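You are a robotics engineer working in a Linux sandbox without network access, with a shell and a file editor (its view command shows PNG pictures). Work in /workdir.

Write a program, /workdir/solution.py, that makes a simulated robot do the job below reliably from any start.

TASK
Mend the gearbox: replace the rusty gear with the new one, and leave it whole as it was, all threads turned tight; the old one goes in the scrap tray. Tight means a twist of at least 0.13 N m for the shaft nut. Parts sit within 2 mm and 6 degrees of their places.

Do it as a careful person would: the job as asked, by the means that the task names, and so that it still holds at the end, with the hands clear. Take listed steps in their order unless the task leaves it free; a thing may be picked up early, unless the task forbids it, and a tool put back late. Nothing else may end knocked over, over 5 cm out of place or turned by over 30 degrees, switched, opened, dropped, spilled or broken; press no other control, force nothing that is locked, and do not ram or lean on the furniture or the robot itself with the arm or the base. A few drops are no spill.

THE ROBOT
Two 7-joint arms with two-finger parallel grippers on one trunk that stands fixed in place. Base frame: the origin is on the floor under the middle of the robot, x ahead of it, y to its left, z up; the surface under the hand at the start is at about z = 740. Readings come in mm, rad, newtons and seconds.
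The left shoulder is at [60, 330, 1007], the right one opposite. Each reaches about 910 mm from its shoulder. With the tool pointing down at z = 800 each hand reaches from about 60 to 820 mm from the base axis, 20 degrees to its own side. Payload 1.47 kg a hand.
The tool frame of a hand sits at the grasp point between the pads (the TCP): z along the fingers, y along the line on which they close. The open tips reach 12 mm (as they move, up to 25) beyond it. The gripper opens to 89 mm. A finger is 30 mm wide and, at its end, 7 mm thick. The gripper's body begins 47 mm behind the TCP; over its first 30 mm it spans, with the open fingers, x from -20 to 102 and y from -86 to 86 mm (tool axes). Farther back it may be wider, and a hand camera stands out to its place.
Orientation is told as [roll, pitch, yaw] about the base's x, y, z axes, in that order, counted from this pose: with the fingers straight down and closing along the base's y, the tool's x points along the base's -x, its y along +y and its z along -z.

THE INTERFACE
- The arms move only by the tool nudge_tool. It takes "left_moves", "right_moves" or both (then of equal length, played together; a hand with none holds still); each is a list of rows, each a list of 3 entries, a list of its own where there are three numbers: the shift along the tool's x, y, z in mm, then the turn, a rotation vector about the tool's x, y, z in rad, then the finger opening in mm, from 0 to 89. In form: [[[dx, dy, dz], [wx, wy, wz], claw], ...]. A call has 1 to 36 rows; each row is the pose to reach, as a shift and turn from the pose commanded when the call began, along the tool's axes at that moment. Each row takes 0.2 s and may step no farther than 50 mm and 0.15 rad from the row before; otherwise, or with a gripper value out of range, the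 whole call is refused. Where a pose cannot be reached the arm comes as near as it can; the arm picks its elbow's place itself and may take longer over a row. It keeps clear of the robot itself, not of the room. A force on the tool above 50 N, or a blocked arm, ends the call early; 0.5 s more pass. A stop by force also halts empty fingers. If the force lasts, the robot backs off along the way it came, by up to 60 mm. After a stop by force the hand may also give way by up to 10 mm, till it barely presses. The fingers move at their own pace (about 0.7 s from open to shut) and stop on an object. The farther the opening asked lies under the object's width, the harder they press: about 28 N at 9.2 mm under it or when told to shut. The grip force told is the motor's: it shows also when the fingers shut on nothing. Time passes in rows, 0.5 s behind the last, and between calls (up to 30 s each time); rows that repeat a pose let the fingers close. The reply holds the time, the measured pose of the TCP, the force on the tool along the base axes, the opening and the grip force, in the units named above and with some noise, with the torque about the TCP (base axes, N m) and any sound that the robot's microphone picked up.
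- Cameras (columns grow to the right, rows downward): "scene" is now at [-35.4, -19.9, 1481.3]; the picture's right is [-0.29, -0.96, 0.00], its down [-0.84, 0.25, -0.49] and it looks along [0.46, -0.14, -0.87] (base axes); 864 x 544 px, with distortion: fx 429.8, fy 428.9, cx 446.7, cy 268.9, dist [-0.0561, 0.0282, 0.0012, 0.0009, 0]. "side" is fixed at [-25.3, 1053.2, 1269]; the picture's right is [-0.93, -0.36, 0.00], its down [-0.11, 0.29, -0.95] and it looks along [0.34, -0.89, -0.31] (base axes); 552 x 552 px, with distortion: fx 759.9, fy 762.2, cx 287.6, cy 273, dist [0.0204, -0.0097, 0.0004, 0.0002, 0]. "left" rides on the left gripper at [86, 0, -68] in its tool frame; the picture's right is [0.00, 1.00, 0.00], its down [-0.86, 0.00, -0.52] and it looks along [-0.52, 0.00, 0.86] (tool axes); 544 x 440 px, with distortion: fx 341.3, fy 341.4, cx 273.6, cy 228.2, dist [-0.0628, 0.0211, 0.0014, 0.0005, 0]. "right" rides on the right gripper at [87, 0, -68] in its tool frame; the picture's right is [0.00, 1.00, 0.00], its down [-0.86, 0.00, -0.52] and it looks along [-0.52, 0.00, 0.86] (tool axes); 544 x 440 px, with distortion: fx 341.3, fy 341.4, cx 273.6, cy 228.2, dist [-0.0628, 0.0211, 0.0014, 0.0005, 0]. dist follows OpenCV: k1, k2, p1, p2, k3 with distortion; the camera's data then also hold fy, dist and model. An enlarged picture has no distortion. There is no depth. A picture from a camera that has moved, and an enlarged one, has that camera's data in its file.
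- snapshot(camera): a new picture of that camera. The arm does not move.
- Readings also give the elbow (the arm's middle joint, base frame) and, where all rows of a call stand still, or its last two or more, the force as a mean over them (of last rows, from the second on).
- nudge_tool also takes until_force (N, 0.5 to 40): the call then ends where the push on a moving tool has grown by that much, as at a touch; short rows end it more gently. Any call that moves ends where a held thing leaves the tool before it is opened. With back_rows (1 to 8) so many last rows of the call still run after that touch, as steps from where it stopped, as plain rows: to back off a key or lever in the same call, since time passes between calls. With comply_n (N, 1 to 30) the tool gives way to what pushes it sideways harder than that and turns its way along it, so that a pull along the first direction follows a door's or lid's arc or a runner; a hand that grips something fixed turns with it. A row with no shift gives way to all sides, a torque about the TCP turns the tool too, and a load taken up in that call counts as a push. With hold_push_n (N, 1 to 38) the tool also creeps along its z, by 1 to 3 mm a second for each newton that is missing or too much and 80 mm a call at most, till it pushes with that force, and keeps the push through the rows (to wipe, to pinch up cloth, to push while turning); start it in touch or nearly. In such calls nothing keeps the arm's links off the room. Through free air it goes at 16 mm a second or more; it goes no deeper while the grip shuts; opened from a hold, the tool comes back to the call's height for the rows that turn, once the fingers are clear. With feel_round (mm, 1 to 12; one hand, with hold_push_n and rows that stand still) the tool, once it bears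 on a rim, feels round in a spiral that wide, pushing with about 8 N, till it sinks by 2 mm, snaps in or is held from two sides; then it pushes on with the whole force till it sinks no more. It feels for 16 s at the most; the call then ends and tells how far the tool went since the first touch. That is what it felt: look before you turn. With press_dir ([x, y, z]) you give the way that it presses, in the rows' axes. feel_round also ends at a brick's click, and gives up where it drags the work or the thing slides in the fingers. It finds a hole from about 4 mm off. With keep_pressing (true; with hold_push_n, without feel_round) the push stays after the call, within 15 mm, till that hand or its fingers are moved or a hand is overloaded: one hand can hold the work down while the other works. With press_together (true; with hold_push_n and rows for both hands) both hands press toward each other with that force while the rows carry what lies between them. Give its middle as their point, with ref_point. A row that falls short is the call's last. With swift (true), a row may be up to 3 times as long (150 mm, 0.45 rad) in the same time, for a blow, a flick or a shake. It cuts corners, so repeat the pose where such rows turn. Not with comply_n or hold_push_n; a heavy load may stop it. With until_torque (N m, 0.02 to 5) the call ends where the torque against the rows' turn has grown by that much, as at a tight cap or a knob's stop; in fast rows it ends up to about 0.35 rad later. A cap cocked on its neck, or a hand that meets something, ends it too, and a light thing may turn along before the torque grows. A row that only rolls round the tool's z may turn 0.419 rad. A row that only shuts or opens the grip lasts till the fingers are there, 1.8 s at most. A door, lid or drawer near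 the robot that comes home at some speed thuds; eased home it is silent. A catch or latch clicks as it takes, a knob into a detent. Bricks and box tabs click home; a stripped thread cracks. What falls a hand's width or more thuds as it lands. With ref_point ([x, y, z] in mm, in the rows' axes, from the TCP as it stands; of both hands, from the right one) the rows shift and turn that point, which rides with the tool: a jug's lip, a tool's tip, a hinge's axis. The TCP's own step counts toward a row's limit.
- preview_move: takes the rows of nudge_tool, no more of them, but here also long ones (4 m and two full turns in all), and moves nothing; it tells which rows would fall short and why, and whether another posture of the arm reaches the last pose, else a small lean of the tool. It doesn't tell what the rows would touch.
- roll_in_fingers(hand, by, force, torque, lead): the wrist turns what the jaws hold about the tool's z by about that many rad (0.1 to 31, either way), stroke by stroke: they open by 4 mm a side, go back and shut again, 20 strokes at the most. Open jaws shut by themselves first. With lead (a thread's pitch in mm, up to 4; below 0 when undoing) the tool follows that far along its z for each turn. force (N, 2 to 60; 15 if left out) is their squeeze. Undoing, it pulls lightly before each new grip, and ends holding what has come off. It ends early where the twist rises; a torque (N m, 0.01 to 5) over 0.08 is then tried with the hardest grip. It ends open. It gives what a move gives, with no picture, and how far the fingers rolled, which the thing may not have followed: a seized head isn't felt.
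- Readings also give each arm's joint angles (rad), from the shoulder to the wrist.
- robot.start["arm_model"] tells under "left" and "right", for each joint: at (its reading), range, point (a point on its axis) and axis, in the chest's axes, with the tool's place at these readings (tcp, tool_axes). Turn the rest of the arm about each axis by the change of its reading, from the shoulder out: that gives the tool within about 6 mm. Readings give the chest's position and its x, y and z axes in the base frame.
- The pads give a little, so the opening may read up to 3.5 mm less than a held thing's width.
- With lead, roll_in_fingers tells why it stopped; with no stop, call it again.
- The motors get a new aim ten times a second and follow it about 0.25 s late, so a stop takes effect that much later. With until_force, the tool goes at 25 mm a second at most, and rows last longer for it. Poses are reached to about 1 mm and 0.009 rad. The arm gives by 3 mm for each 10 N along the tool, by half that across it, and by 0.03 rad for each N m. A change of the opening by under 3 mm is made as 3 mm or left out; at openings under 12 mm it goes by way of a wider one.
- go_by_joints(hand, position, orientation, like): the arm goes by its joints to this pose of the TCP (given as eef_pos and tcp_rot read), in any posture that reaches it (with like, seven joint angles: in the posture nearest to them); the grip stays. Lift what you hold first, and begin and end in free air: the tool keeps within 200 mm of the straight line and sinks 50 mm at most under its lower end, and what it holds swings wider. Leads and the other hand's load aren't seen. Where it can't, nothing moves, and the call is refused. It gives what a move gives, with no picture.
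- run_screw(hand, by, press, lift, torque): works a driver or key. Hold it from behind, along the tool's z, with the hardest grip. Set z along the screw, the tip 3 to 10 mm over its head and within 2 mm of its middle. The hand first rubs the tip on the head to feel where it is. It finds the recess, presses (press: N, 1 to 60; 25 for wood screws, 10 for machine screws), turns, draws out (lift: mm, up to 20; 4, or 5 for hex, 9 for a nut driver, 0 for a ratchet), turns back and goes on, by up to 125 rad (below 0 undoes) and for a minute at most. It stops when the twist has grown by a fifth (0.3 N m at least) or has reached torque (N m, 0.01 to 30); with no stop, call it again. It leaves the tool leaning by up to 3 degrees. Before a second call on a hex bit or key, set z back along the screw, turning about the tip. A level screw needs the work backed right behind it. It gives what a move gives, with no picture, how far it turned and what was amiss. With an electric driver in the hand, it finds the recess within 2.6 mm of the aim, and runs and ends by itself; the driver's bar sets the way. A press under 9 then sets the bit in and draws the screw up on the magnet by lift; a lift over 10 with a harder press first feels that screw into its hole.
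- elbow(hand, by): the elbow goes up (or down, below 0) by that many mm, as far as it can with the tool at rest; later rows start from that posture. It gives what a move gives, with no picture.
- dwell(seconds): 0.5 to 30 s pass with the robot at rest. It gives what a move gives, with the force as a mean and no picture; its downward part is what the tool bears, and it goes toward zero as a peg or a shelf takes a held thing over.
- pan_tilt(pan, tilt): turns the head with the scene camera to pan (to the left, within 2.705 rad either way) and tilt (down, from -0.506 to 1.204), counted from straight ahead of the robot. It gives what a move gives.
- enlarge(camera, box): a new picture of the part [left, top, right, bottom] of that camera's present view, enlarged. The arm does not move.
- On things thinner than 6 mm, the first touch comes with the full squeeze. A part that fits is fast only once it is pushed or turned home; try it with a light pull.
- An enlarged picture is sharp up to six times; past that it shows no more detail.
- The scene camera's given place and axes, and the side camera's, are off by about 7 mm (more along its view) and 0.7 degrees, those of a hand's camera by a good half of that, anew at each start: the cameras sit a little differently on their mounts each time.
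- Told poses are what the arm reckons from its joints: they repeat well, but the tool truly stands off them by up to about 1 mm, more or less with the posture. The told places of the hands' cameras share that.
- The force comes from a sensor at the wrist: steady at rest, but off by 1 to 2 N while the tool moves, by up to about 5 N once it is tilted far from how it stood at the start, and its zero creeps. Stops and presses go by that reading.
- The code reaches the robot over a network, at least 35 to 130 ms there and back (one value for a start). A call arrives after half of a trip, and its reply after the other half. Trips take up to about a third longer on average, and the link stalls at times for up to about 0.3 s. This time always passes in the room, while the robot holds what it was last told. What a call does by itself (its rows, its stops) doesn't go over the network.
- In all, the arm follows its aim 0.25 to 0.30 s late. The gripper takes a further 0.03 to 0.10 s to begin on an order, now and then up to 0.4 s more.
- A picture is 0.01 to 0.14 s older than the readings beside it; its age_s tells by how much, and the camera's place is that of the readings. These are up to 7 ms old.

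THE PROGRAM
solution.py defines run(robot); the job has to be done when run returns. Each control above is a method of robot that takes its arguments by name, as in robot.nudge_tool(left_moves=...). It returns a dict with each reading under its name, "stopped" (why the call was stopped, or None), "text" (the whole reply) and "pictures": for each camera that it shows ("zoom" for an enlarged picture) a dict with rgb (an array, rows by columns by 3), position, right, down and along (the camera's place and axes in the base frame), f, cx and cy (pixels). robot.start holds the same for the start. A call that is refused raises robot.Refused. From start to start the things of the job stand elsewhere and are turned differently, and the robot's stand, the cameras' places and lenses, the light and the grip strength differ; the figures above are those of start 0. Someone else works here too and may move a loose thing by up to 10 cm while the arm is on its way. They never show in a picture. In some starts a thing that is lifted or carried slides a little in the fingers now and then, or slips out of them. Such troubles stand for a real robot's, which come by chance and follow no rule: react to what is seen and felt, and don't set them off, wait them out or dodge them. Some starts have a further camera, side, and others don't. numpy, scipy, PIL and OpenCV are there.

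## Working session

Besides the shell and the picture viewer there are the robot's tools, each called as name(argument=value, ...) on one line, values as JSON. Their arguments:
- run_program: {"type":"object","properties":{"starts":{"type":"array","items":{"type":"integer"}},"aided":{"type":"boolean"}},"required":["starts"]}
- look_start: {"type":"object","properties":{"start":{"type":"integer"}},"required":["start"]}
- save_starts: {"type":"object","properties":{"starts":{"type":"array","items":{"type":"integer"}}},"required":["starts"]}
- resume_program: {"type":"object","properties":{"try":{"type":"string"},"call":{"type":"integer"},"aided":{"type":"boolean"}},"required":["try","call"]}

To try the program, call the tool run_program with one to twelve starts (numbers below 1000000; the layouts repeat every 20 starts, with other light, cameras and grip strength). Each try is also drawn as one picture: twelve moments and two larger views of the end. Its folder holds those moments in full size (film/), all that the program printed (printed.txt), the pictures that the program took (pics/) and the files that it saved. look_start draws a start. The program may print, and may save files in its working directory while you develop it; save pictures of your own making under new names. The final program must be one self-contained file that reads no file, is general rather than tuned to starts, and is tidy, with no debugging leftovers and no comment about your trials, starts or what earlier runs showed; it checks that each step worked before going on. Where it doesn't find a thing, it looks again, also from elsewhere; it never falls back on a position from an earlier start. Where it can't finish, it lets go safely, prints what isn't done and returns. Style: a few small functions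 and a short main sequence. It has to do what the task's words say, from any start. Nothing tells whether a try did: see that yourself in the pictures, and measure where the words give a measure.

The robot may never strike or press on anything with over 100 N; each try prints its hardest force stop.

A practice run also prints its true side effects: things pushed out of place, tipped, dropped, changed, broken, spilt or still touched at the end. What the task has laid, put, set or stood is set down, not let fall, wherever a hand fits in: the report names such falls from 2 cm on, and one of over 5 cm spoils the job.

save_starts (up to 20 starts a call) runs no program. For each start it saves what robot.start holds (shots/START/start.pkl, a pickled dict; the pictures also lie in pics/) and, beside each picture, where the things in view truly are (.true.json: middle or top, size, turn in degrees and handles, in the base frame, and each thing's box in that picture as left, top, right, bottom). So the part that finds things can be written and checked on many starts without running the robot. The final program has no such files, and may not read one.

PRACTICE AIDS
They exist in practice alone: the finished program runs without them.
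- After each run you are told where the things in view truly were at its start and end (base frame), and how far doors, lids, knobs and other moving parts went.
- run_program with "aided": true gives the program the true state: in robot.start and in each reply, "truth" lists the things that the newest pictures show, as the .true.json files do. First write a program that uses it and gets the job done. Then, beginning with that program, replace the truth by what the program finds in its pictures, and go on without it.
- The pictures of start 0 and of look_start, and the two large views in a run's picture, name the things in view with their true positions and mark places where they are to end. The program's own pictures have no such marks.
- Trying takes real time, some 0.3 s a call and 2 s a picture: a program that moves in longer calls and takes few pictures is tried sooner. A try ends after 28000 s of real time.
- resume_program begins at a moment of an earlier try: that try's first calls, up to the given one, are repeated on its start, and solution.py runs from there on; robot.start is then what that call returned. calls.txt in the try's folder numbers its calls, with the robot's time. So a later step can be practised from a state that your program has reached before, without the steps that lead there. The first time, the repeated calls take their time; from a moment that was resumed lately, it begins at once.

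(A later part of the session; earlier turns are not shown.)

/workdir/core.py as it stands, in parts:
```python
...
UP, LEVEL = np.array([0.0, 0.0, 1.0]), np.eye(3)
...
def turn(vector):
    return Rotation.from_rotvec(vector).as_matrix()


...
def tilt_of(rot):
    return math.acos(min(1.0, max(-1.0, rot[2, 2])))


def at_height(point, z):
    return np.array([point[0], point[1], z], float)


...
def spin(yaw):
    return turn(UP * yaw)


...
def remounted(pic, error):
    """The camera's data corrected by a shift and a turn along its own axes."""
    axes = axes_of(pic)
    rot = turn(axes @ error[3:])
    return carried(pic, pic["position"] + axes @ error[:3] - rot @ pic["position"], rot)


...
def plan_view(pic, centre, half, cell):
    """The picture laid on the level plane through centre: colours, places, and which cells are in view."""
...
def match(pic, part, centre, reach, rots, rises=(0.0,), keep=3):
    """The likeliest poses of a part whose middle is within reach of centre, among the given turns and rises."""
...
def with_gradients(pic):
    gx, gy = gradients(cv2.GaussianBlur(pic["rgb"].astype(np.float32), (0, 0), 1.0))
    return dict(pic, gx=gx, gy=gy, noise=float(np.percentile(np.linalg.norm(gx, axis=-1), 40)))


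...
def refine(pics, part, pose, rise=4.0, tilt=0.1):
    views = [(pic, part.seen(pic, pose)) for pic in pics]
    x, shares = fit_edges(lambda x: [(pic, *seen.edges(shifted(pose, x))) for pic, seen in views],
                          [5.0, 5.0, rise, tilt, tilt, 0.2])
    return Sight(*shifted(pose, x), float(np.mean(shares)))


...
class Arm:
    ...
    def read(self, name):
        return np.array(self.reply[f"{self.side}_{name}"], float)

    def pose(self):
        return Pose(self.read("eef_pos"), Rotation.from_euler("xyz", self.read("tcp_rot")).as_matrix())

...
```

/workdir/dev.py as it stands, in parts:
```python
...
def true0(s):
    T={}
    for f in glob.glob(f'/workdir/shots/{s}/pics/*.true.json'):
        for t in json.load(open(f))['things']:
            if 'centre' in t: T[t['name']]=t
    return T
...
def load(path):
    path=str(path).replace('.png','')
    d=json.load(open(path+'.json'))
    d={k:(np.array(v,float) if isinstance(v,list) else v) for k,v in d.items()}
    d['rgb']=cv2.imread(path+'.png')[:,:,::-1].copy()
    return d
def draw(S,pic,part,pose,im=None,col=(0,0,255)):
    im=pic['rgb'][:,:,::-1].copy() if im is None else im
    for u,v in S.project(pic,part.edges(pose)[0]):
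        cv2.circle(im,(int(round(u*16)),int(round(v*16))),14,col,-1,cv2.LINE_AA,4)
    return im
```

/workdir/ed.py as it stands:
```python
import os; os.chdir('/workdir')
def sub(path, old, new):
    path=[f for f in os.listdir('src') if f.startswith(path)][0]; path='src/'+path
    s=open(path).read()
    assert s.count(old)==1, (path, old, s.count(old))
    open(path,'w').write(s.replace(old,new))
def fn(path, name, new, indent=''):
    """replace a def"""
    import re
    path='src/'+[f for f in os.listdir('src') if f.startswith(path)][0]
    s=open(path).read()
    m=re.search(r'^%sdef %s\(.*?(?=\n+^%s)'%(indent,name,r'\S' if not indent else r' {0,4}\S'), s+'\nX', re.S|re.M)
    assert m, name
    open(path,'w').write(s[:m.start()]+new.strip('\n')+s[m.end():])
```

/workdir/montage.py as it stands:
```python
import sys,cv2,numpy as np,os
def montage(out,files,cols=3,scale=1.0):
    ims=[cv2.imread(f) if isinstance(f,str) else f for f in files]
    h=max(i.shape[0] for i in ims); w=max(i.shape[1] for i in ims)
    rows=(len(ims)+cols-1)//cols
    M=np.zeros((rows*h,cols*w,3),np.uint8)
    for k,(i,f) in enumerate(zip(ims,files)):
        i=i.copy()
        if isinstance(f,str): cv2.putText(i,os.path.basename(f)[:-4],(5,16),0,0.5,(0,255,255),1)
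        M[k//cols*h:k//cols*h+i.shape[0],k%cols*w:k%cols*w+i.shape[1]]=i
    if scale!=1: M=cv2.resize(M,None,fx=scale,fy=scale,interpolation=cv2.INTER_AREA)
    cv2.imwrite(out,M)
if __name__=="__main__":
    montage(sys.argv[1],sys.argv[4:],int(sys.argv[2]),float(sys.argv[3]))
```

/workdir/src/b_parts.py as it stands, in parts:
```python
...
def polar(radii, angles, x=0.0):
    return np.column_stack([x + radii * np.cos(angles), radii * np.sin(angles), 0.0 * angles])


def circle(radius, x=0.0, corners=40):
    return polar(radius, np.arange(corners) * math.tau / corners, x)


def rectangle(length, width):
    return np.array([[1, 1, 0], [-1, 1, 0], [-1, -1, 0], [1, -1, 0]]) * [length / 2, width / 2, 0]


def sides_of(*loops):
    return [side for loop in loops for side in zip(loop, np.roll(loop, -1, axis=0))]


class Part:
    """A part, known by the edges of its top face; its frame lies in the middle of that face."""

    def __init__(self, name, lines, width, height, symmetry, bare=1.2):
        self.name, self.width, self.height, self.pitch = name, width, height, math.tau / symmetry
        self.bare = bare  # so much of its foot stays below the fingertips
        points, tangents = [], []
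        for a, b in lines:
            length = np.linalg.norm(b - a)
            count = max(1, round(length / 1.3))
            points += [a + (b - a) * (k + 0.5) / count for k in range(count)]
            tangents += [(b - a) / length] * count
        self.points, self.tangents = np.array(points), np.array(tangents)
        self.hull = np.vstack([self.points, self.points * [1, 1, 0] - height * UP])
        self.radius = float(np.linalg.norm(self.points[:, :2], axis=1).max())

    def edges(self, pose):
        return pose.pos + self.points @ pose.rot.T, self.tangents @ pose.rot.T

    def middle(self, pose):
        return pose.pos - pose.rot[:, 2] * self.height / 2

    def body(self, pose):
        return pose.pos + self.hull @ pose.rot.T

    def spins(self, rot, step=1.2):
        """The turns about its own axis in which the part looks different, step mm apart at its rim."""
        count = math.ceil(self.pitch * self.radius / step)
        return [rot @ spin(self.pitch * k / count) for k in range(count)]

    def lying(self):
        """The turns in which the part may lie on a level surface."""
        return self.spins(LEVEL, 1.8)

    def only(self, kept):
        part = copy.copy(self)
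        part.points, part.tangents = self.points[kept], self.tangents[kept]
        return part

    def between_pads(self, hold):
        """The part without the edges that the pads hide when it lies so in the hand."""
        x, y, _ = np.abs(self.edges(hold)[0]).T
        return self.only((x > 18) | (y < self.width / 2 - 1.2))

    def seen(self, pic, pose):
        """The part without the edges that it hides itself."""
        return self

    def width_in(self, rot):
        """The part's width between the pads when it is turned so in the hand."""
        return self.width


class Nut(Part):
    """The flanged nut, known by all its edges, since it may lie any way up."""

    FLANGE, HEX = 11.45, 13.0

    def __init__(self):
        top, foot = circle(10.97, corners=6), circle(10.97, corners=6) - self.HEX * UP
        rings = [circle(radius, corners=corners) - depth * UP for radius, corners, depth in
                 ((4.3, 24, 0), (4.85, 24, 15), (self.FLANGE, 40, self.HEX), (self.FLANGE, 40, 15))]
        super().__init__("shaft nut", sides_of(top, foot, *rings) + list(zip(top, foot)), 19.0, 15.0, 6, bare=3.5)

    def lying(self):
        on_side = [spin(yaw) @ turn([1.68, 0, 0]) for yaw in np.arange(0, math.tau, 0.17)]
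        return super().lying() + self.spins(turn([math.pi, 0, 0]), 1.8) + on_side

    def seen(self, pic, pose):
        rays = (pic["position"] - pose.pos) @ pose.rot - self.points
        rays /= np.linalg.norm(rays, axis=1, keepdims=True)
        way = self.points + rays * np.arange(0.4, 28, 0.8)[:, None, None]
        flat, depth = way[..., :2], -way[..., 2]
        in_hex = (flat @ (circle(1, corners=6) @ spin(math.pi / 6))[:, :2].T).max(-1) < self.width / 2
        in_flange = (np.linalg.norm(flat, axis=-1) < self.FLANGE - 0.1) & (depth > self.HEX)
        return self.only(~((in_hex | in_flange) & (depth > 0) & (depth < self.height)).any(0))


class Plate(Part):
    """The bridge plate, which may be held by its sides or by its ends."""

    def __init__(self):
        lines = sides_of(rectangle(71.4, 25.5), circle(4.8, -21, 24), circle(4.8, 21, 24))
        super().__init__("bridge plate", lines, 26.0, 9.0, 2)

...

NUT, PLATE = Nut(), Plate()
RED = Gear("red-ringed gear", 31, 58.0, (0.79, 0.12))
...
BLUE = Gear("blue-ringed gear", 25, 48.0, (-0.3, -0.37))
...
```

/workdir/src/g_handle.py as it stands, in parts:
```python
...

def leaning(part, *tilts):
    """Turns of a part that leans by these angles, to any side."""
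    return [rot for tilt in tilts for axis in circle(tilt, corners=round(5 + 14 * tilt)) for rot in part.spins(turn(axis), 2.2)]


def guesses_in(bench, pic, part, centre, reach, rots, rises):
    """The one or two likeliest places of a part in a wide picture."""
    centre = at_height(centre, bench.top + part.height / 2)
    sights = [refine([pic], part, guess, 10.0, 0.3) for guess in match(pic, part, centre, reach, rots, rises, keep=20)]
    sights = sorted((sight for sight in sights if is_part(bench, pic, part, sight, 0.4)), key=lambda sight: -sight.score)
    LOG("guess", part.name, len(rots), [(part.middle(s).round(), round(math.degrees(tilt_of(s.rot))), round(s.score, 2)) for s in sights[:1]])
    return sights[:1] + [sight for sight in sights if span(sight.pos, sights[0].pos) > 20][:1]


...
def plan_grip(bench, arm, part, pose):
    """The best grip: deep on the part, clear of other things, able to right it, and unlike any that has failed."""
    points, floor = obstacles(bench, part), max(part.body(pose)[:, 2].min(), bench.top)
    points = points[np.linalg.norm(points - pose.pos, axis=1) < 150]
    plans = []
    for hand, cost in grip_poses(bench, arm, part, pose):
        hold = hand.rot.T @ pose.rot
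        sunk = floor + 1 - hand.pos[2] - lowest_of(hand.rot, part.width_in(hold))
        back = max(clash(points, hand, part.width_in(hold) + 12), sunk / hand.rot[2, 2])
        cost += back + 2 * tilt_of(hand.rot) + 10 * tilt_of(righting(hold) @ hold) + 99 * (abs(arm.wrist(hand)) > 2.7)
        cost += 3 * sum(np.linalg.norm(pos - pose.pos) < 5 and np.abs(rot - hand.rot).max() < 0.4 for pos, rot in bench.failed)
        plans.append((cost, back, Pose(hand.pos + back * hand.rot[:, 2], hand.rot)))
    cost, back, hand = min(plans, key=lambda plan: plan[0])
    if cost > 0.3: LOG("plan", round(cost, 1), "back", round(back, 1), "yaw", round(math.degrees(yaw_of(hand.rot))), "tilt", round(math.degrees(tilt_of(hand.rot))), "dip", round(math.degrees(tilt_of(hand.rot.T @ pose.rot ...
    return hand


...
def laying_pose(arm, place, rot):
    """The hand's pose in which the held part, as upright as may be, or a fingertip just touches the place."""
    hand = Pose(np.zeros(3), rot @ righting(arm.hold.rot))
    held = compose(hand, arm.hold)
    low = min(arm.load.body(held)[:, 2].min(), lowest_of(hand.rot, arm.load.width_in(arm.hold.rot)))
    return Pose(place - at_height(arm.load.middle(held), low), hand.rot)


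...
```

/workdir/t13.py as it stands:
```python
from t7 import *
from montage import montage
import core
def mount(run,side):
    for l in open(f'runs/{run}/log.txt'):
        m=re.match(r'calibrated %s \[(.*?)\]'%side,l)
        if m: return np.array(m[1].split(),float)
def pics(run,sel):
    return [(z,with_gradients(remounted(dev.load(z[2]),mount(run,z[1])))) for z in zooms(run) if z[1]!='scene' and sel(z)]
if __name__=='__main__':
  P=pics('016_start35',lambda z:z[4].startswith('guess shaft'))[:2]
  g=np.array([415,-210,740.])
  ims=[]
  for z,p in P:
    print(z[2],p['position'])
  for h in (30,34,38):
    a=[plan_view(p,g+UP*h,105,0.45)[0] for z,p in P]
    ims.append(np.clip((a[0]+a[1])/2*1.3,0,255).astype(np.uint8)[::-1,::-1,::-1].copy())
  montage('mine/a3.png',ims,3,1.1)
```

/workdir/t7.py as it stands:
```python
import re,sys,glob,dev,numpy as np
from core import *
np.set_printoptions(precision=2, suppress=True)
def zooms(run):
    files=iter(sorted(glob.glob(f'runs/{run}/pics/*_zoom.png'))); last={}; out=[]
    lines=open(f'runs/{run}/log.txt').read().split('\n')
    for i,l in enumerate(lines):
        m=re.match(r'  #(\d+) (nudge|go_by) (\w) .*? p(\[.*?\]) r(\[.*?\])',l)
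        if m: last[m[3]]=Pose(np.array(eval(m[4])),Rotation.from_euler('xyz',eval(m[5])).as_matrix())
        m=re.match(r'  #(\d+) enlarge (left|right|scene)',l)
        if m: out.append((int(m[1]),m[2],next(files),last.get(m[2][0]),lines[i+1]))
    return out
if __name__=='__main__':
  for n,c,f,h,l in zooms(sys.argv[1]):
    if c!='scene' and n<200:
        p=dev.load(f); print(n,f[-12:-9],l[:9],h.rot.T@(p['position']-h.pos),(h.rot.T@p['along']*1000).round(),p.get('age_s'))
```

```bash
cd /workdir && python3 - <<'E'
from ed import *
sub('b','"""A part, known by the edges of its top face; its frame lies in the middle of that face."""','"""A part, known by its edges; its frame lies in the middle of its top face."""')
sub('b','''        self.hull = np.vstack([self.points, self.points * [1, 1, 0] - height * UP])
''','')
sub('b','''    def body(self, pose):
        return pose.pos + self.hull @ pose.rot.T

''','')
sub('b','''        return self.spins(LEVEL, 1.8)
''','''        return self.spins(LEVEL, 1.8)

    def leaning(self, *tilts):
        """The turns in which the part leans by these angles, to any side."""
        axes = np.vstack([circle(tilt, corners=round(5 + 14 * tilt)) for tilt in tilts])
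        return [rot for axis in axes for rot in self.spins(turn(axis), 2.2)]

    def on_edge(self):
        return [spin(yaw) @ turn([math.pi / 2, 0, 0]) for yaw in np.arange(0, math.tau, 2.0 / self.radius)]
''')
sub('b','''        """The part without the edges that it hides itself."""
        return self
''','''        """The edges to look for: those of the top face, unless the part stands on edge."""
        return self.only(self.points[:, 2] > -0.6) if tilt_of(pose.rot) < 1 else self.unhidden(pic, pose)

    def unhidden(self, pic, pose):
        """The part without the edges that it hides itself."""
        rays = (pic["position"] - pose.pos) @ pose.rot - self.points
        rays /= np.linalg.norm(rays, axis=1, keepdims=True)
        way = self.points + rays * np.arange(0.4, 28, 0.8)[:, None, None]
        flat, depth = way[..., :2], -way[..., 2]
        return self.only(~(self.contains(flat, depth) & (depth > 0) & (depth < self.height)).any(0))
''')
s=open('src/b_parts.py').read()
i=s.index('    def seen(self, pic, pose):\n        rays'); j=s.index('NUT, PLATE = ')
s=s[:i]+'''    def seen(self, pic, pose):
        return self.unhidden(pic, pose)

    def contains(self, flat, depth):
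        in_hex = (flat @ (circle(1, corners=6) @ spin(math.pi / 6))[:, :2].T).max(-1) < self.width / 2
        return in_hex | (np.linalg.norm(flat, axis=-1) < self.FLANGE - 0.1) & (depth > self.HEX)


class Plate(Part):
    """The bridge plate, which may be held by its sides or by its ends."""

    def __init__(self):
        top, foot = rectangle(71.4, 25.5), rectangle(71.4, 25.5) - 9 * UP
        lines = sides_of(top, foot, circle(4.8, -21, 24), circle(4.8, 21, 24)) + list(zip(top, foot))
        super().__init__("bridge plate", lines, 26.0, 9.0, 2)

    def contains(self, flat, depth):
        return (np.abs(flat) < [35.7, 12.75]).all(-1)

    def width_in(self, rot):
        return 72.0 if abs(rot[1, 0]) > 0.7 else self.width


class Gear(Part):
    """A gear; ring tells how much more reddish and yellowish than its face its coloured ring is."""

    def __init__(self, name, teeth, width, ring=(0.0, 0.0)):
        radii = width / 2 + np.array([-2.2, 0.7, 0.7, -2.2])
        angles = np.arange(teeth)[:, None] * math.tau / teeth + np.array([-1.95, -0.95, 0.95, 1.95]) / radii
        top = polar(np.tile(radii, teeth), angles.ravel()) - 0.5 * UP
        marks = [circle(16.5) - 0.5 * UP, circle(13.9) - 0.5 * UP] if any(ring) else [circle(9.1)]
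        crests = [(corner, corner - 12 * UP) for corner in (*top[1::4], *top[2::4])]
        super().__init__(name, sides_of(top, top - 12 * UP, *marks) + crests, width, 13.0, teeth)
        self.ring = np.array(ring)

    def contains(self, flat, depth):
        return (np.linalg.norm(flat, axis=-1) < self.width / 2 - 1) & (depth > 0.5)

    def on_edge(self):
        return self.leaning(math.pi / 2)


'''+s[j:]
open('src/b_parts.py','w').write(s)

s=open('src/g_handle.py').read()
i=s.index('def leaning'); j=s.index('def guesses_in'); s=s[:i]+s[j:]
s=s.replace('part.body(pose)[:, 2]','part.edges(pose)[0][:, 2]').replace('arm.load.body(held)[:, 2]','arm.load.edges(held)[0][:, 2]')
open('src/g_handle.py','w').write(s)
E
./mk; cat > t14.py <<'E'
from t13 import *
import time
def snaps(run,side): return sorted(glob.glob(f'runs/{run}/pics/*_{side}.png'))
ims=[]
for run,side,part,c,true in (('015_start29','right',BLUE,(355,-92),(332,-184,764)),('016_start33','left',PLATE,(330,-60),(320,-75,753))):
  for f in snaps(run,side)[-2:]:
    p=with_gradients(remounted(dev.load(f),mount(run,side)))
    t=time.process_time(); rots=part.on_edge()
    S=[refine([p],part,g,10,.3) for g in match(p,part,at_height(c,740+part.height/2),130,rots,(0,14),keep=20)]
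    S.sort(key=lambda s:-s.score)
    print(f,part.name,true,len(rots),time.process_time()-t,[(part.middle(s).round(),round(s.score,2)) for s in S[:4]])
    ims.append(dev.draw(core,p,part.seen(p,S[0]),S[0]))
montage('mine/a3.png',ims[1:],3,1.0)
E
python3 t14.py
```

```text
runs/015_start29/pics/253_right.png blue-ringed gear (332, -184, 764) 81 0.9735219780000001 [(array([ 288., -113.,  753.]), 0.29), (array([ 287., -112.,  750.]), 0.29), (array([ 281., -106.,  739.]), 0.28), (array([ 282., -106.,  747.]), 0.25)]
runs/015_start29/pics/332_right.png blue-ringed gear (332, -184, 764) 81 1.389701553 [(array([238.,  18., 763.]), 0.51), (array([238.,  19., 763.]), 0.51), (array([238.,  18., 763.]), 0.5), (array([409., -44., 749.]), 0.48)]
runs/016_start33/pics/285_left.png bridge plate (320, -75, 753) 120 1.5707722199999998 [(array([371., -18., 744.]), 0.77), (array([373., -15., 758.]), 0.76), (array([372., -12., 757.]), 0.74), (array([371., -19., 743.]), 0.72)]
runs/016_start33/pics/324_left.png bridge plate (320, -75, 753) 120 1.7773672229999997 [(array([321., -68., 754.]), 0.9), (array([321., -68., 754.]), 0.9), (array([321., -66., 748.]), 0.9), (array([321., -66., 748.]), 0.9)]
```

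View /workdir/mine/a3.png

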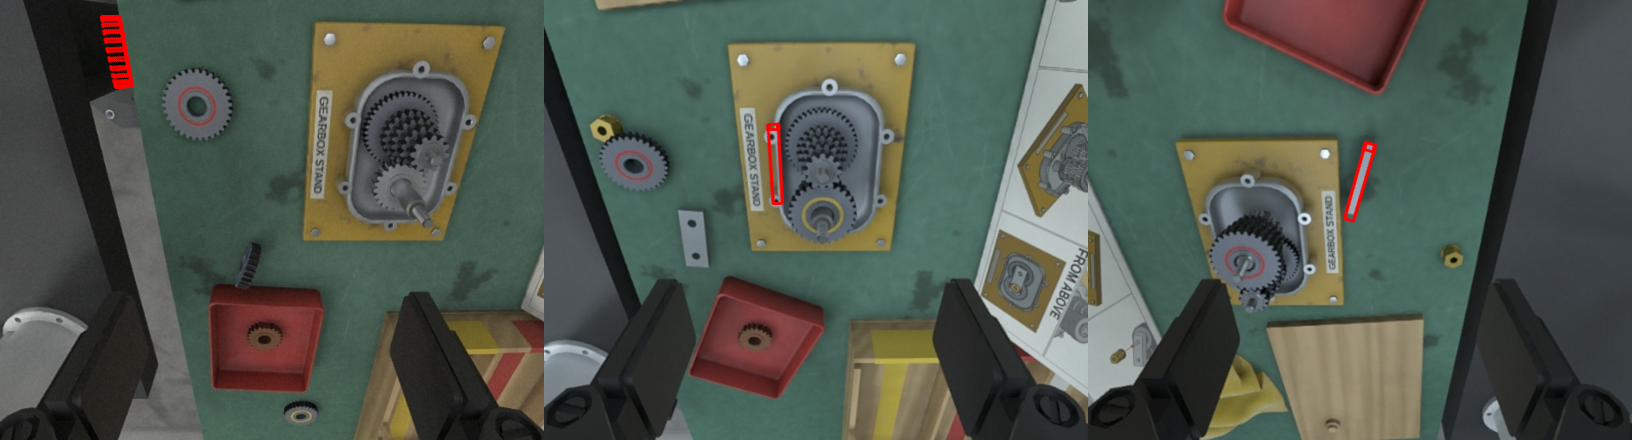

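```bash
cd /workdir && ./lg 015_start29 | sed -n 264,310p | cut -c1-150 | grep -v "dwell\|enlarge\|snapshot" | awk '!/nudge/ || /force/'; grep -n "TRUE yellow" runs/015_start29/log.txt | tail -3; grep "^spotted\|^calib\|^plate\|^head\|^tray" runs/015_start29/log.txt | cut -c1-200; cat > t15.py <<'E'
from t13 import *
ims=[]
for run in ('015_start29','016_start35'):
    F=sorted(glob.glob(f'runs/{run}/pics/*_scene.png')); a,b=dev.load(F[3]),dev.load(F[-1]); print(F[3],F[-1])
    c=np.array([500,0,750.])
    A,places,seen=plan_view(a,c,600,3.0); B=plan_view(b,c,600,3.0)[0]
    d=np.abs(np.log((A+10)/(B+10))).max(-1); d=cv2.GaussianBlur(d,(0,0),1.5)
    print(np.percentile(d[seen],[50,75]))
    ims.append(cv2.applyColorMap(np.clip(d*600,0,255).astype(np.uint8)[::-1,::-1],cv2.COLORMAP_JET)); ims.append(B[::-1,::-1,::-1].astype(np.uint8))
montage('mine/a3.png',ims,4,1.0)
E
python3 t15.py
```

```text
      TRUE yellow-ringed gear [381.0, 123.0, 767.0] -91.0 22
MISHAP the yellow-ringed gear has left the fingers
look yellow-ringed gear [380.58  120.569 759.906] -78.4 17.2 0.43 [-0.02  0.02]
plan 0.9 back 0.0 yaw -40 tilt 17 dip 0 [  0.     -0.    -16.842]
  #182 nudge r 4 {'force': 6.0} t313.7 p[374.3,122.5,779.8] r[0.113,-0.274,-0.71] F[-0.4,-0.4,1.6] T[-0.03,0.03,0.03] o64.4 j7 -0.62 row 4  force
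      TRUE bridge plate [342.0, 165.0, 756.0] -95.0 0
      TRUE yellow-ringed gear [378.0, 122.0, 766.0] -93.0 21
      TRUE yellow-ringed gear [379.0, 121.0, 944.0] -93.0 21
  #186 go_by r 0  t319.9 p[300.1,-479.9,1119.7] r[0.004,0.0,-1.567] F[0.1,0.0,-2.3] T[0.0,0.02,0.01] o51.2 j7 -2.124 
      TRUE yellow-ringed gear [300.0, -481.0, 1105.0] -136.0 3
spot yellow-ringed gear [324.5   268.035 752.133]
      TRUE yellow-ringed gear [326.0, 268.0, 780.0] -136.0 3
  #189 nudge r 5 {'force': 3.0} t328.0 p[326.4,268.7,774.0] r[-0.009,0.0,-1.578] F[0.2,0.1,-1.8] T[-0.02,0.01,0.01] o51.2 j7 -0.84 
      TRUE yellow-ringed gear [327.0, 269.0, 760.0] -136.0 3
MISHAP the yellow-ringed gear did not come to rest where it should
      TRUE yellow-ringed gear [327.0, 268.0, 822.0] -136.0 3
spot yellow-ringed gear [ 404.5   -491.965  740.133]
      TRUE yellow-ringed gear [403.0, -492.0, 766.0] -136.0 2
  #193 nudge r 5 {'force': 3.0} t337.7 p[403.1,-491.8,763.1] r[-0.003,0.004,-1.574] F[0.2,0.0,-0.6] T[-0.02,-0.03,0.01] o51.2 j7 -1.812 row 5  force
      TRUE yellow-ringed gear [403.0, -493.0, 748.0] -136.0 3
      TRUE yellow-ringed gear [404.0, -493.0, 746.0] -136.0 0
STEP lay the blue-ringed gear aside
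look blue-ringed gear [464.101 -81.083 799.402] -90.0 1.0 0.93 [-0.04 -0.06]
  #199 nudge r 4 {'force': 6.0} t346.8 p[463.8,-81.9,817.5] r[-0.004,0.0,-1.567] F[-0.2,-0.1,-0.3] T[0.03,-0.03,0.0] o59.6 j7 -0.641 
      TRUE blue-ringed gear [464.0, -80.0, 878.0] -90.0 1
295:      TRUE yellow-ringed gear [403.0, -492.0, 766.0] -136.0 2
297:      TRUE yellow-ringed gear [403.0, -493.0, 748.0] -136.0 3
299:      TRUE yellow-ringed gear [404.0, -493.0, 746.0] -136.0 0
spotted [422.5 292.5 773. ] [ 362.747 -308.047  775.   ] 0.5400840759277343 [500. -60. 750.]
calibrated right [ 2.466  0.601 -4.643 -0.     0.003 -0.001] [464.517 -80.965 856.133] [0.95, 0.93, 0.86, 0.9] [array([461.578, -82.778, 851.775]), array([461.686, -82.906, 851.7  ]), array([467.576, 
plate [464.814 -59.745 840.556] 0.8484848484848485 21.22191606771142
head [-25.406  -1.93   -0.003] 0.3982085689952863
tray (array([ 346.915, -309.702,  775.   ]), 85.91438293457031, np.float64(0.8615900675455729))
tray (array([ 346.554, -309.747,  775.   ]), 85.91438293457031, np.float64(0.8710896809895834))
calibrated left [ 1.686  0.146 -5.73  -0.001  0.004 -0.004] [402.912 289.464 772.933] [0.94, 0.83, 0.8, 1.0] [array([404.914, 292.142, 768.245]), array([405.242, 291.509, 768.862]), array([400.563, 28
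runs/015_start29/pics/006_scene.png runs/015_start29/pics/284_scene.png
[0.02 0.11]
runs/016_start35/pics/006_scene.png runs/016_start35/pics/510_scene.png
[0.03 0.33]
```

View /workdir/mine/a3.png

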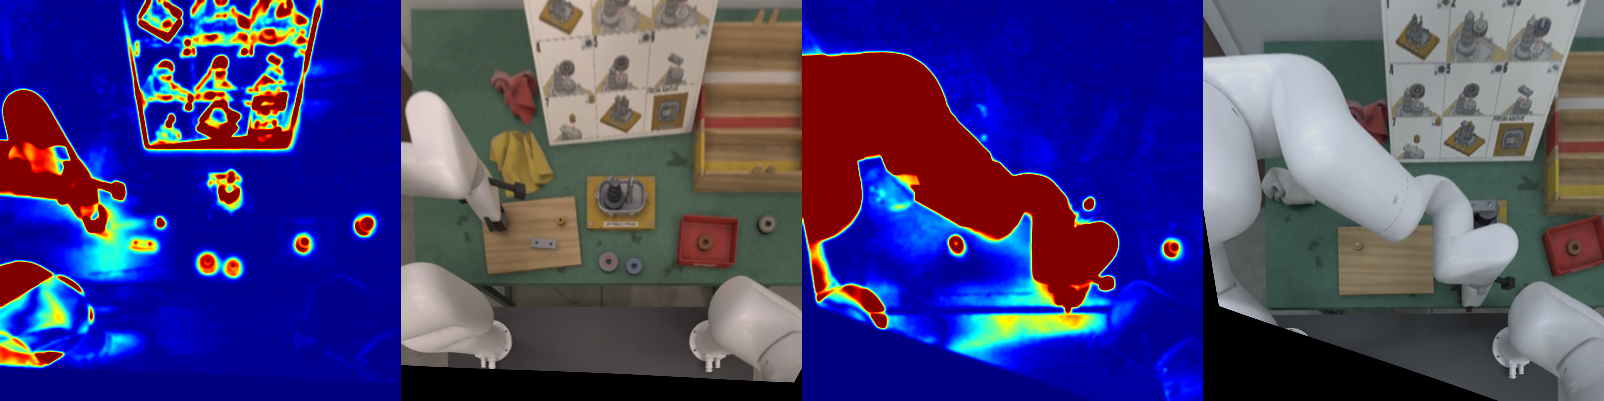

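```bash
cd /workdir && cat > t16.py <<'E'
from t13 import *
for run in sorted(glob.glob('runs/01[56]*')):
    F=sorted(glob.glob(f'{run}/pics/*_scene.png')); a=dev.load(F[3])
    s=int(run.split('start')[1])%20; g=np.array(dev.true0(s)['bridge plate']['centre'],float)
    c=np.array([g[0]+260,g[1]+10,870]); A=plan_view(a,c,90,3.0)[0]
    print(run,[f"{f[-13:-10]}:{np.median(np.abs(np.log((A+10)/(plan_view(dev.load(f),c,90,3.0)[0]+10))).max(-1)):.2f}" for f in F[4:12]])
E
python3 t16.py | grep -v "^[^ ]* \[\('...:0.0[0-4]',\? \?\)*\]"; python3 montage.py mine/a3.png 3 0.6 $(ls runs/015_start29/pics/*_scene.png | sed -n '4,9p')
```

```text
runs/015_start22 ['069:0.06', '107:0.03', '146:0.12', '182:0.03', '194:0.05', '207:0.03', '219:0.05', '230:0.06']
runs/015_start25 ['067:0.21', '081:0.20', '093:0.16', '123:0.25', '135:0.22', '147:0.21', '159:0.21']
runs/015_start26 ['067:0.20', '088:0.02', '100:0.17', '112:0.21', '124:0.21', '142:0.03', '154:0.21', '261:0.02']
runs/015_start29 ['067:0.08', '165:0.09', '177:0.15', '189:0.15', '200:0.15', '211:0.24', '214:0.08', '218:0.10']
runs/015_start30 ['069:0.04', '083:0.05', '095:0.05', '107:0.04', '139:0.04', '169:0.05', '181:0.05', '193:0.05']
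runs/015_start33 ['066:0.25', '098:0.22', '110:0.23', '122:0.24', '134:0.24', '154:0.04', '166:0.24']
runs/015_start35 ['068:0.04', '087:0.06', '099:0.05', '118:0.06', '130:0.04', '142:0.04']
runs/015_start38 ['066:0.17', '085:0.01', '097:0.07', '187:0.22', '198:0.24', '209:0.22', '220:0.25', '231:0.24']
runs/016_start2 ['070:0.09', '091:0.05', '104:0.14', '116:0.07', '128:0.07', '140:0.07', '152:0.05', '208:0.01']
runs/016_start25 ['066:0.21', '080:0.20', '092:0.17', '112:0.01', '124:0.21', '136:0.21', '148:0.21']
runs/016_start29 ['068:0.08']
runs/016_start3 ['068:0.06', '129:0.03', '141:0.14', '159:0.03', '171:0.05', '189:0.03', '201:0.05', '212:0.05']
runs/016_start30 ['068:0.04', '082:0.04', '094:0.05', '106:0.04', '118:0.05', '138:0.05', '150:0.05', '162:0.04']
runs/016_start33 ['066:0.25', '088:0.25', '100:0.24', '112:0.24', '124:0.24', '137:0.27', '149:0.24']
runs/016_start35 ['068:0.04', '082:0.05', '095:0.04', '115:0.14', '127:0.04', '139:0.04', '157:0.06', '169:0.04']
runs/016_start38 ['066:0.17']
```

View /workdir/mine/a3.png

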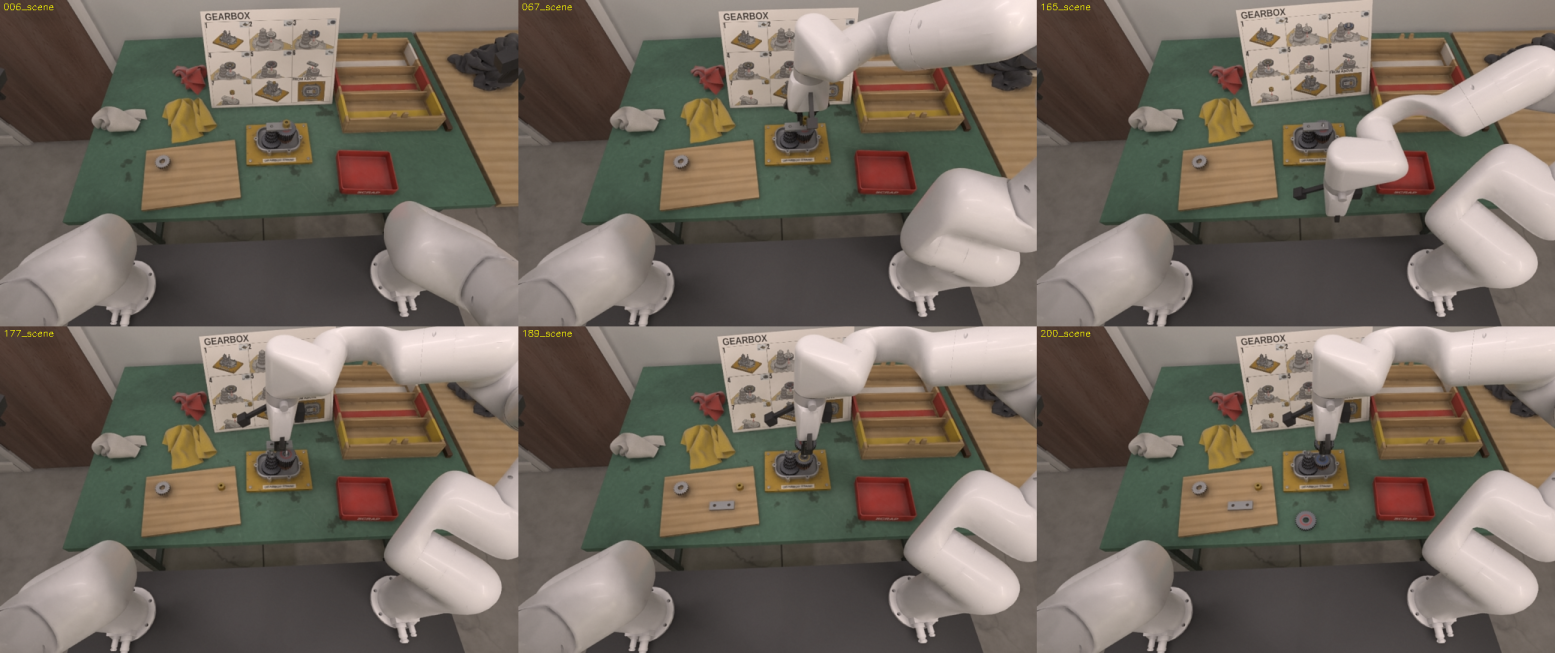

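```bash
cd /workdir && ./lg 015_start29 | sed -n 88,200p | cut -c1-130 | grep -v "dwell\|enlarge\|snapshot" | grep "guess\|look\|p\[[5-7]\|MISH\|plan"
```

```text
MISHAP the shaft nut has left the fingers
look shaft nut [398.64  -54.348 753.556] 92.0 95.3 0.59 [0.02 0.07]
guess shaft nut 51 [(array([530., -84., 754.]), 109, 0.62)]
  #64 nudge r 5  t127.8 p[523.4,-108.7,894.2] r[0.002,-0.002,-1.569] F[0.3,0.0,-0.5] T[-0.01,0.04,0.0] o32.4 j7 -0.836 
look shaft nut [515.703 -93.735 755.378] 94.4 99.1 0.38 [0.14 0.5 ]
guess shaft nut 51 []
guess shaft nut 150 []
guess shaft nut 51 []
guess shaft nut 51 [(array([423., -53., 793.]), 83, 0.6)]
look shaft nut [416.786 -67.973 795.847] -91.1 93.6 0.56 [0.12 0.36]
plan 6.0 back 0.0 yaw -1 tilt 34 dip 60 [ -8.     -0.    -20.998]
MISHAP the fingers did not close on the shaft nut
look shaft nut [415.293 -48.33  802.417] 35.0 91.1 0.42 [0.13 0.49]
guess shaft nut 51 [(array([530., -84., 754.]), 108, 0.6)]
  #91 nudge r 5  t179.6 p[523.8,-108.7,895.3] r[-0.005,0.0,-1.569] F[0.2,-0.1,0.2] T[0.03,0.03,0.0] o33.2 j7 -1.011 
look shaft nut [516.127 -89.9   762.189] 92.6 98.6 0.32 [0.15 0.52]
guess shaft nut 51 [(array([406., -88., 787.]), 98, 0.41)]
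look shaft nut [399.341 -91.114 775.913] 96.0 97.0 0.59 [0.02 0.07]
guess shaft nut 150 []
guess shaft nut 51 [(array([462.,  23., 761.]), 99, 0.47)]
look shaft nut [481.022  16.43  750.574] 9.3 102.0 0.34 [-0.03 -0.01]
  #106 nudge r 3  t210.2 p[522.4,1.7,895.6] r[0.002,0.0,1.575] F[0.4,0.3,-0.5] T[-0.03,0.06,0.01] o32.4 j7 2.512 
look shaft nut [532.391  -4.671 752.234] -90.2 95.2 0.2 [0.14 0.45]
guess shaft nut 51 []
guess shaft nut 150 [(array([527., -50., 761.]), 42, 0.4)]
  #112 nudge r 3  t225.1 p[525.7,-29.8,895.4] r[0.002,0.003,1.569] F[0.5,-0.2,-0.1] T[0.03,0.07,0.0] o32.8 j7 2.461 
look shaft nut [519.536 -39.001 757.83 ] 85.0 92.7 0.4 [0.12 0.36]
guess shaft nut 51 [(array([ 678., -153.,  754.]), 86, 0.47)]
  #116 nudge r 22  t232.7 p[676.9,-185.1,834.3] r[0.003,-0.002,-1.569] F[-0.9,-0.1,1.1] T[-0.02,-0.11,-0.02] o32.8 j7 -0.843 
look shaft nut [ 672.544 -136.696  767.221] 96.8 95.9 0.49 [0.   0.05]
guess shaft nut 51 [(array([407.,  75., 753.]), 89, 0.55)]
look shaft nut [404.255  76.765 747.087] 102.6 94.9 0.23 [0.14 0.26]
look shaft nut [477.578  33.005 759.887] -175.8 102.1 0.28 [0.15 0.49]
guess shaft nut 51 [(array([330.,  67., 753.]), 88, 0.59)]
look shaft nut [345.032  73.575 753.088] -85.8 94.5 0.21 [0.13 0.26]
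look shaft nut [396.836  27.475 746.955] 95.5 93.1 0.3 [0.16 0.58]
guess shaft nut 51 [(array([239., -97., 755.]), 3, 0.81)]
```

```bash
cd /workdir && cat > t17.py <<'E'
import re,glob,sys,numpy as np,collections
R=collections.defaultdict(list)
for f in sorted(glob.glob(f'runs/{sys.argv[1]}*/log.txt')):
    T={}; L=open(f).read().split('\n')
    for i,l in enumerate(L):
        m=re.match(r'\s+TRUE (.*?) (\[.*\]) (\S+) (\S+)',l)
        if m: T[m[1]]=(np.array(eval(m[2])),float(m[4]))
        m=re.match(r'look (.*?) \[(.*?)\] (\S+) (\S+) (\S+) \[(.*)\]',l)
        if m and m[1] in T:
            ok=np.linalg.norm((np.array(m[2].split(),float)-T[m[1]][0])[:2])<7
            kind='nut' if 'nut' in m[1] else 'plate' if 'plate' in m[1] else 'gear'
            if kind=='nut' and float(m[6].split()[1])<0.25: continue
            t=float(m[4]); R[kind,'flat' if t<10 else 'side' if 60<t<120 else 'tilt',bool(ok)].append(float(m[5]))
for k in sorted(R): 
    v=sorted(R[k]); print(k,len(v),v[:10] if k[2] else v[-10:])
E
python3 t17.py '01[3-6]'
```

```text
('gear', 'flat', False) 51 [0.72, 0.72, 0.74, 0.79, 0.79, 0.79, 0.84, 0.93, 0.99, 1.0]
('gear', 'flat', True) 191 [0.1, 0.15, 0.19, 0.19, 0.19, 0.21, 0.21, 0.27, 0.27, 0.29]
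('gear', 'tilt', False) 6 [0.08, 0.09, 0.15, 0.2, 0.29, 0.33]
('gear', 'tilt', True) 39 [0.23, 0.24, 0.28, 0.28, 0.29, 0.37, 0.43, 0.57, 0.57, 0.57]
('nut', 'flat', True) 53 [0.76, 0.76, 0.77, 0.78, 0.78, 0.78, 0.8, 0.8, 0.81, 0.82]
('nut', 'side', False) 71 [0.4, 0.4, 0.42, 0.42, 0.42, 0.45, 0.49, 0.52, 0.55, 0.56]
('nut', 'side', True) 11 [0.58, 0.69, 0.73, 0.8, 0.83, 0.83, 0.83, 0.85, 0.88, 0.89]
('nut', 'tilt', True) 8 [0.34, 0.66, 0.67, 0.67, 0.68, 0.73, 0.75, 0.78]
('plate', 'flat', False) 20 [0.43, 0.45, 0.45, 0.49, 0.51, 0.51, 0.53, 0.54, 0.54, 0.55]
('plate', 'flat', True) 45 [0.43, 0.79, 0.79, 0.83, 0.85, 0.86, 0.87, 0.87, 0.89, 0.91]
('plate', 'tilt', False) 14 [0.49, 0.5, 0.51, 0.53, 0.55, 0.56, 0.56, 0.57, 0.57, 0.6]
('plate', 'tilt', True) 3 [0.97, 0.99, 0.99]
```

```bash
cd /workdir && for p in rusty new blue yellow red; do echo -n "$p: "; grep -h "^look $p" runs/01[2-6]*/log.txt | sed 's/\[[^]]*\]//g' | awk '$NF>0.35{print $NF"/"int($(NF-1))}' | sort | head -22 | tr '\n' ' '; echo; done
```

```text
rusty: 0.37/27 0.57/27 0.57/27 0.57/28 0.57/29 0.59/27 0.6/0 0.6/1 0.61/27 0.63/28 0.64/0 0.64/28 0.65/28 0.66/0 0.66/28 0.67/0 0.67/0 0.67/0 0.68/1 0.7/0 0.7/0 0.7/0 
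new: 0.72/2 0.79/0 0.8/16 0.8/22 0.82/1 0.82/21 0.83/0 0.84/0 0.84/0 0.84/25 0.85/0 0.85/0 0.85/3 0.87/0 0.87/0 0.87/0 0.88/0 0.9/21 0.92/0 0.93/0 0.93/0 0.93/0 
blue: 0.52/0 0.52/0 0.52/0 0.52/0 0.52/0 0.52/0 0.52/0 0.52/0 0.52/0 0.52/0 0.8/0 0.82/33 0.82/4 0.83/2 0.83/2 0.83/6 0.85/2 0.85/5 0.85/6 0.86/2 0.86/2 0.86/3 
yellow: 0.43/17 0.51/0 0.51/0 0.51/0 0.51/0 0.51/1 0.51/7 0.52/5 0.52/6 0.52/7 0.53/7 0.8/0 0.8/1 0.8/1 0.81/1 0.81/2 0.82/0 0.82/0 0.83/2 0.84/0 0.84/0 0.84/0 
red: 0.6/30 0.67/30 0.73/1 0.75/1 0.76/0 0.76/1 0.77/0 0.77/0 0.77/0 0.78/0 0.78/0 0.78/0 0.78/1 0.8/0 0.8/0 0.8/0 0.8/1 0.81/0 0.81/0 0.81/1 0.82/0 0.82/0 
```

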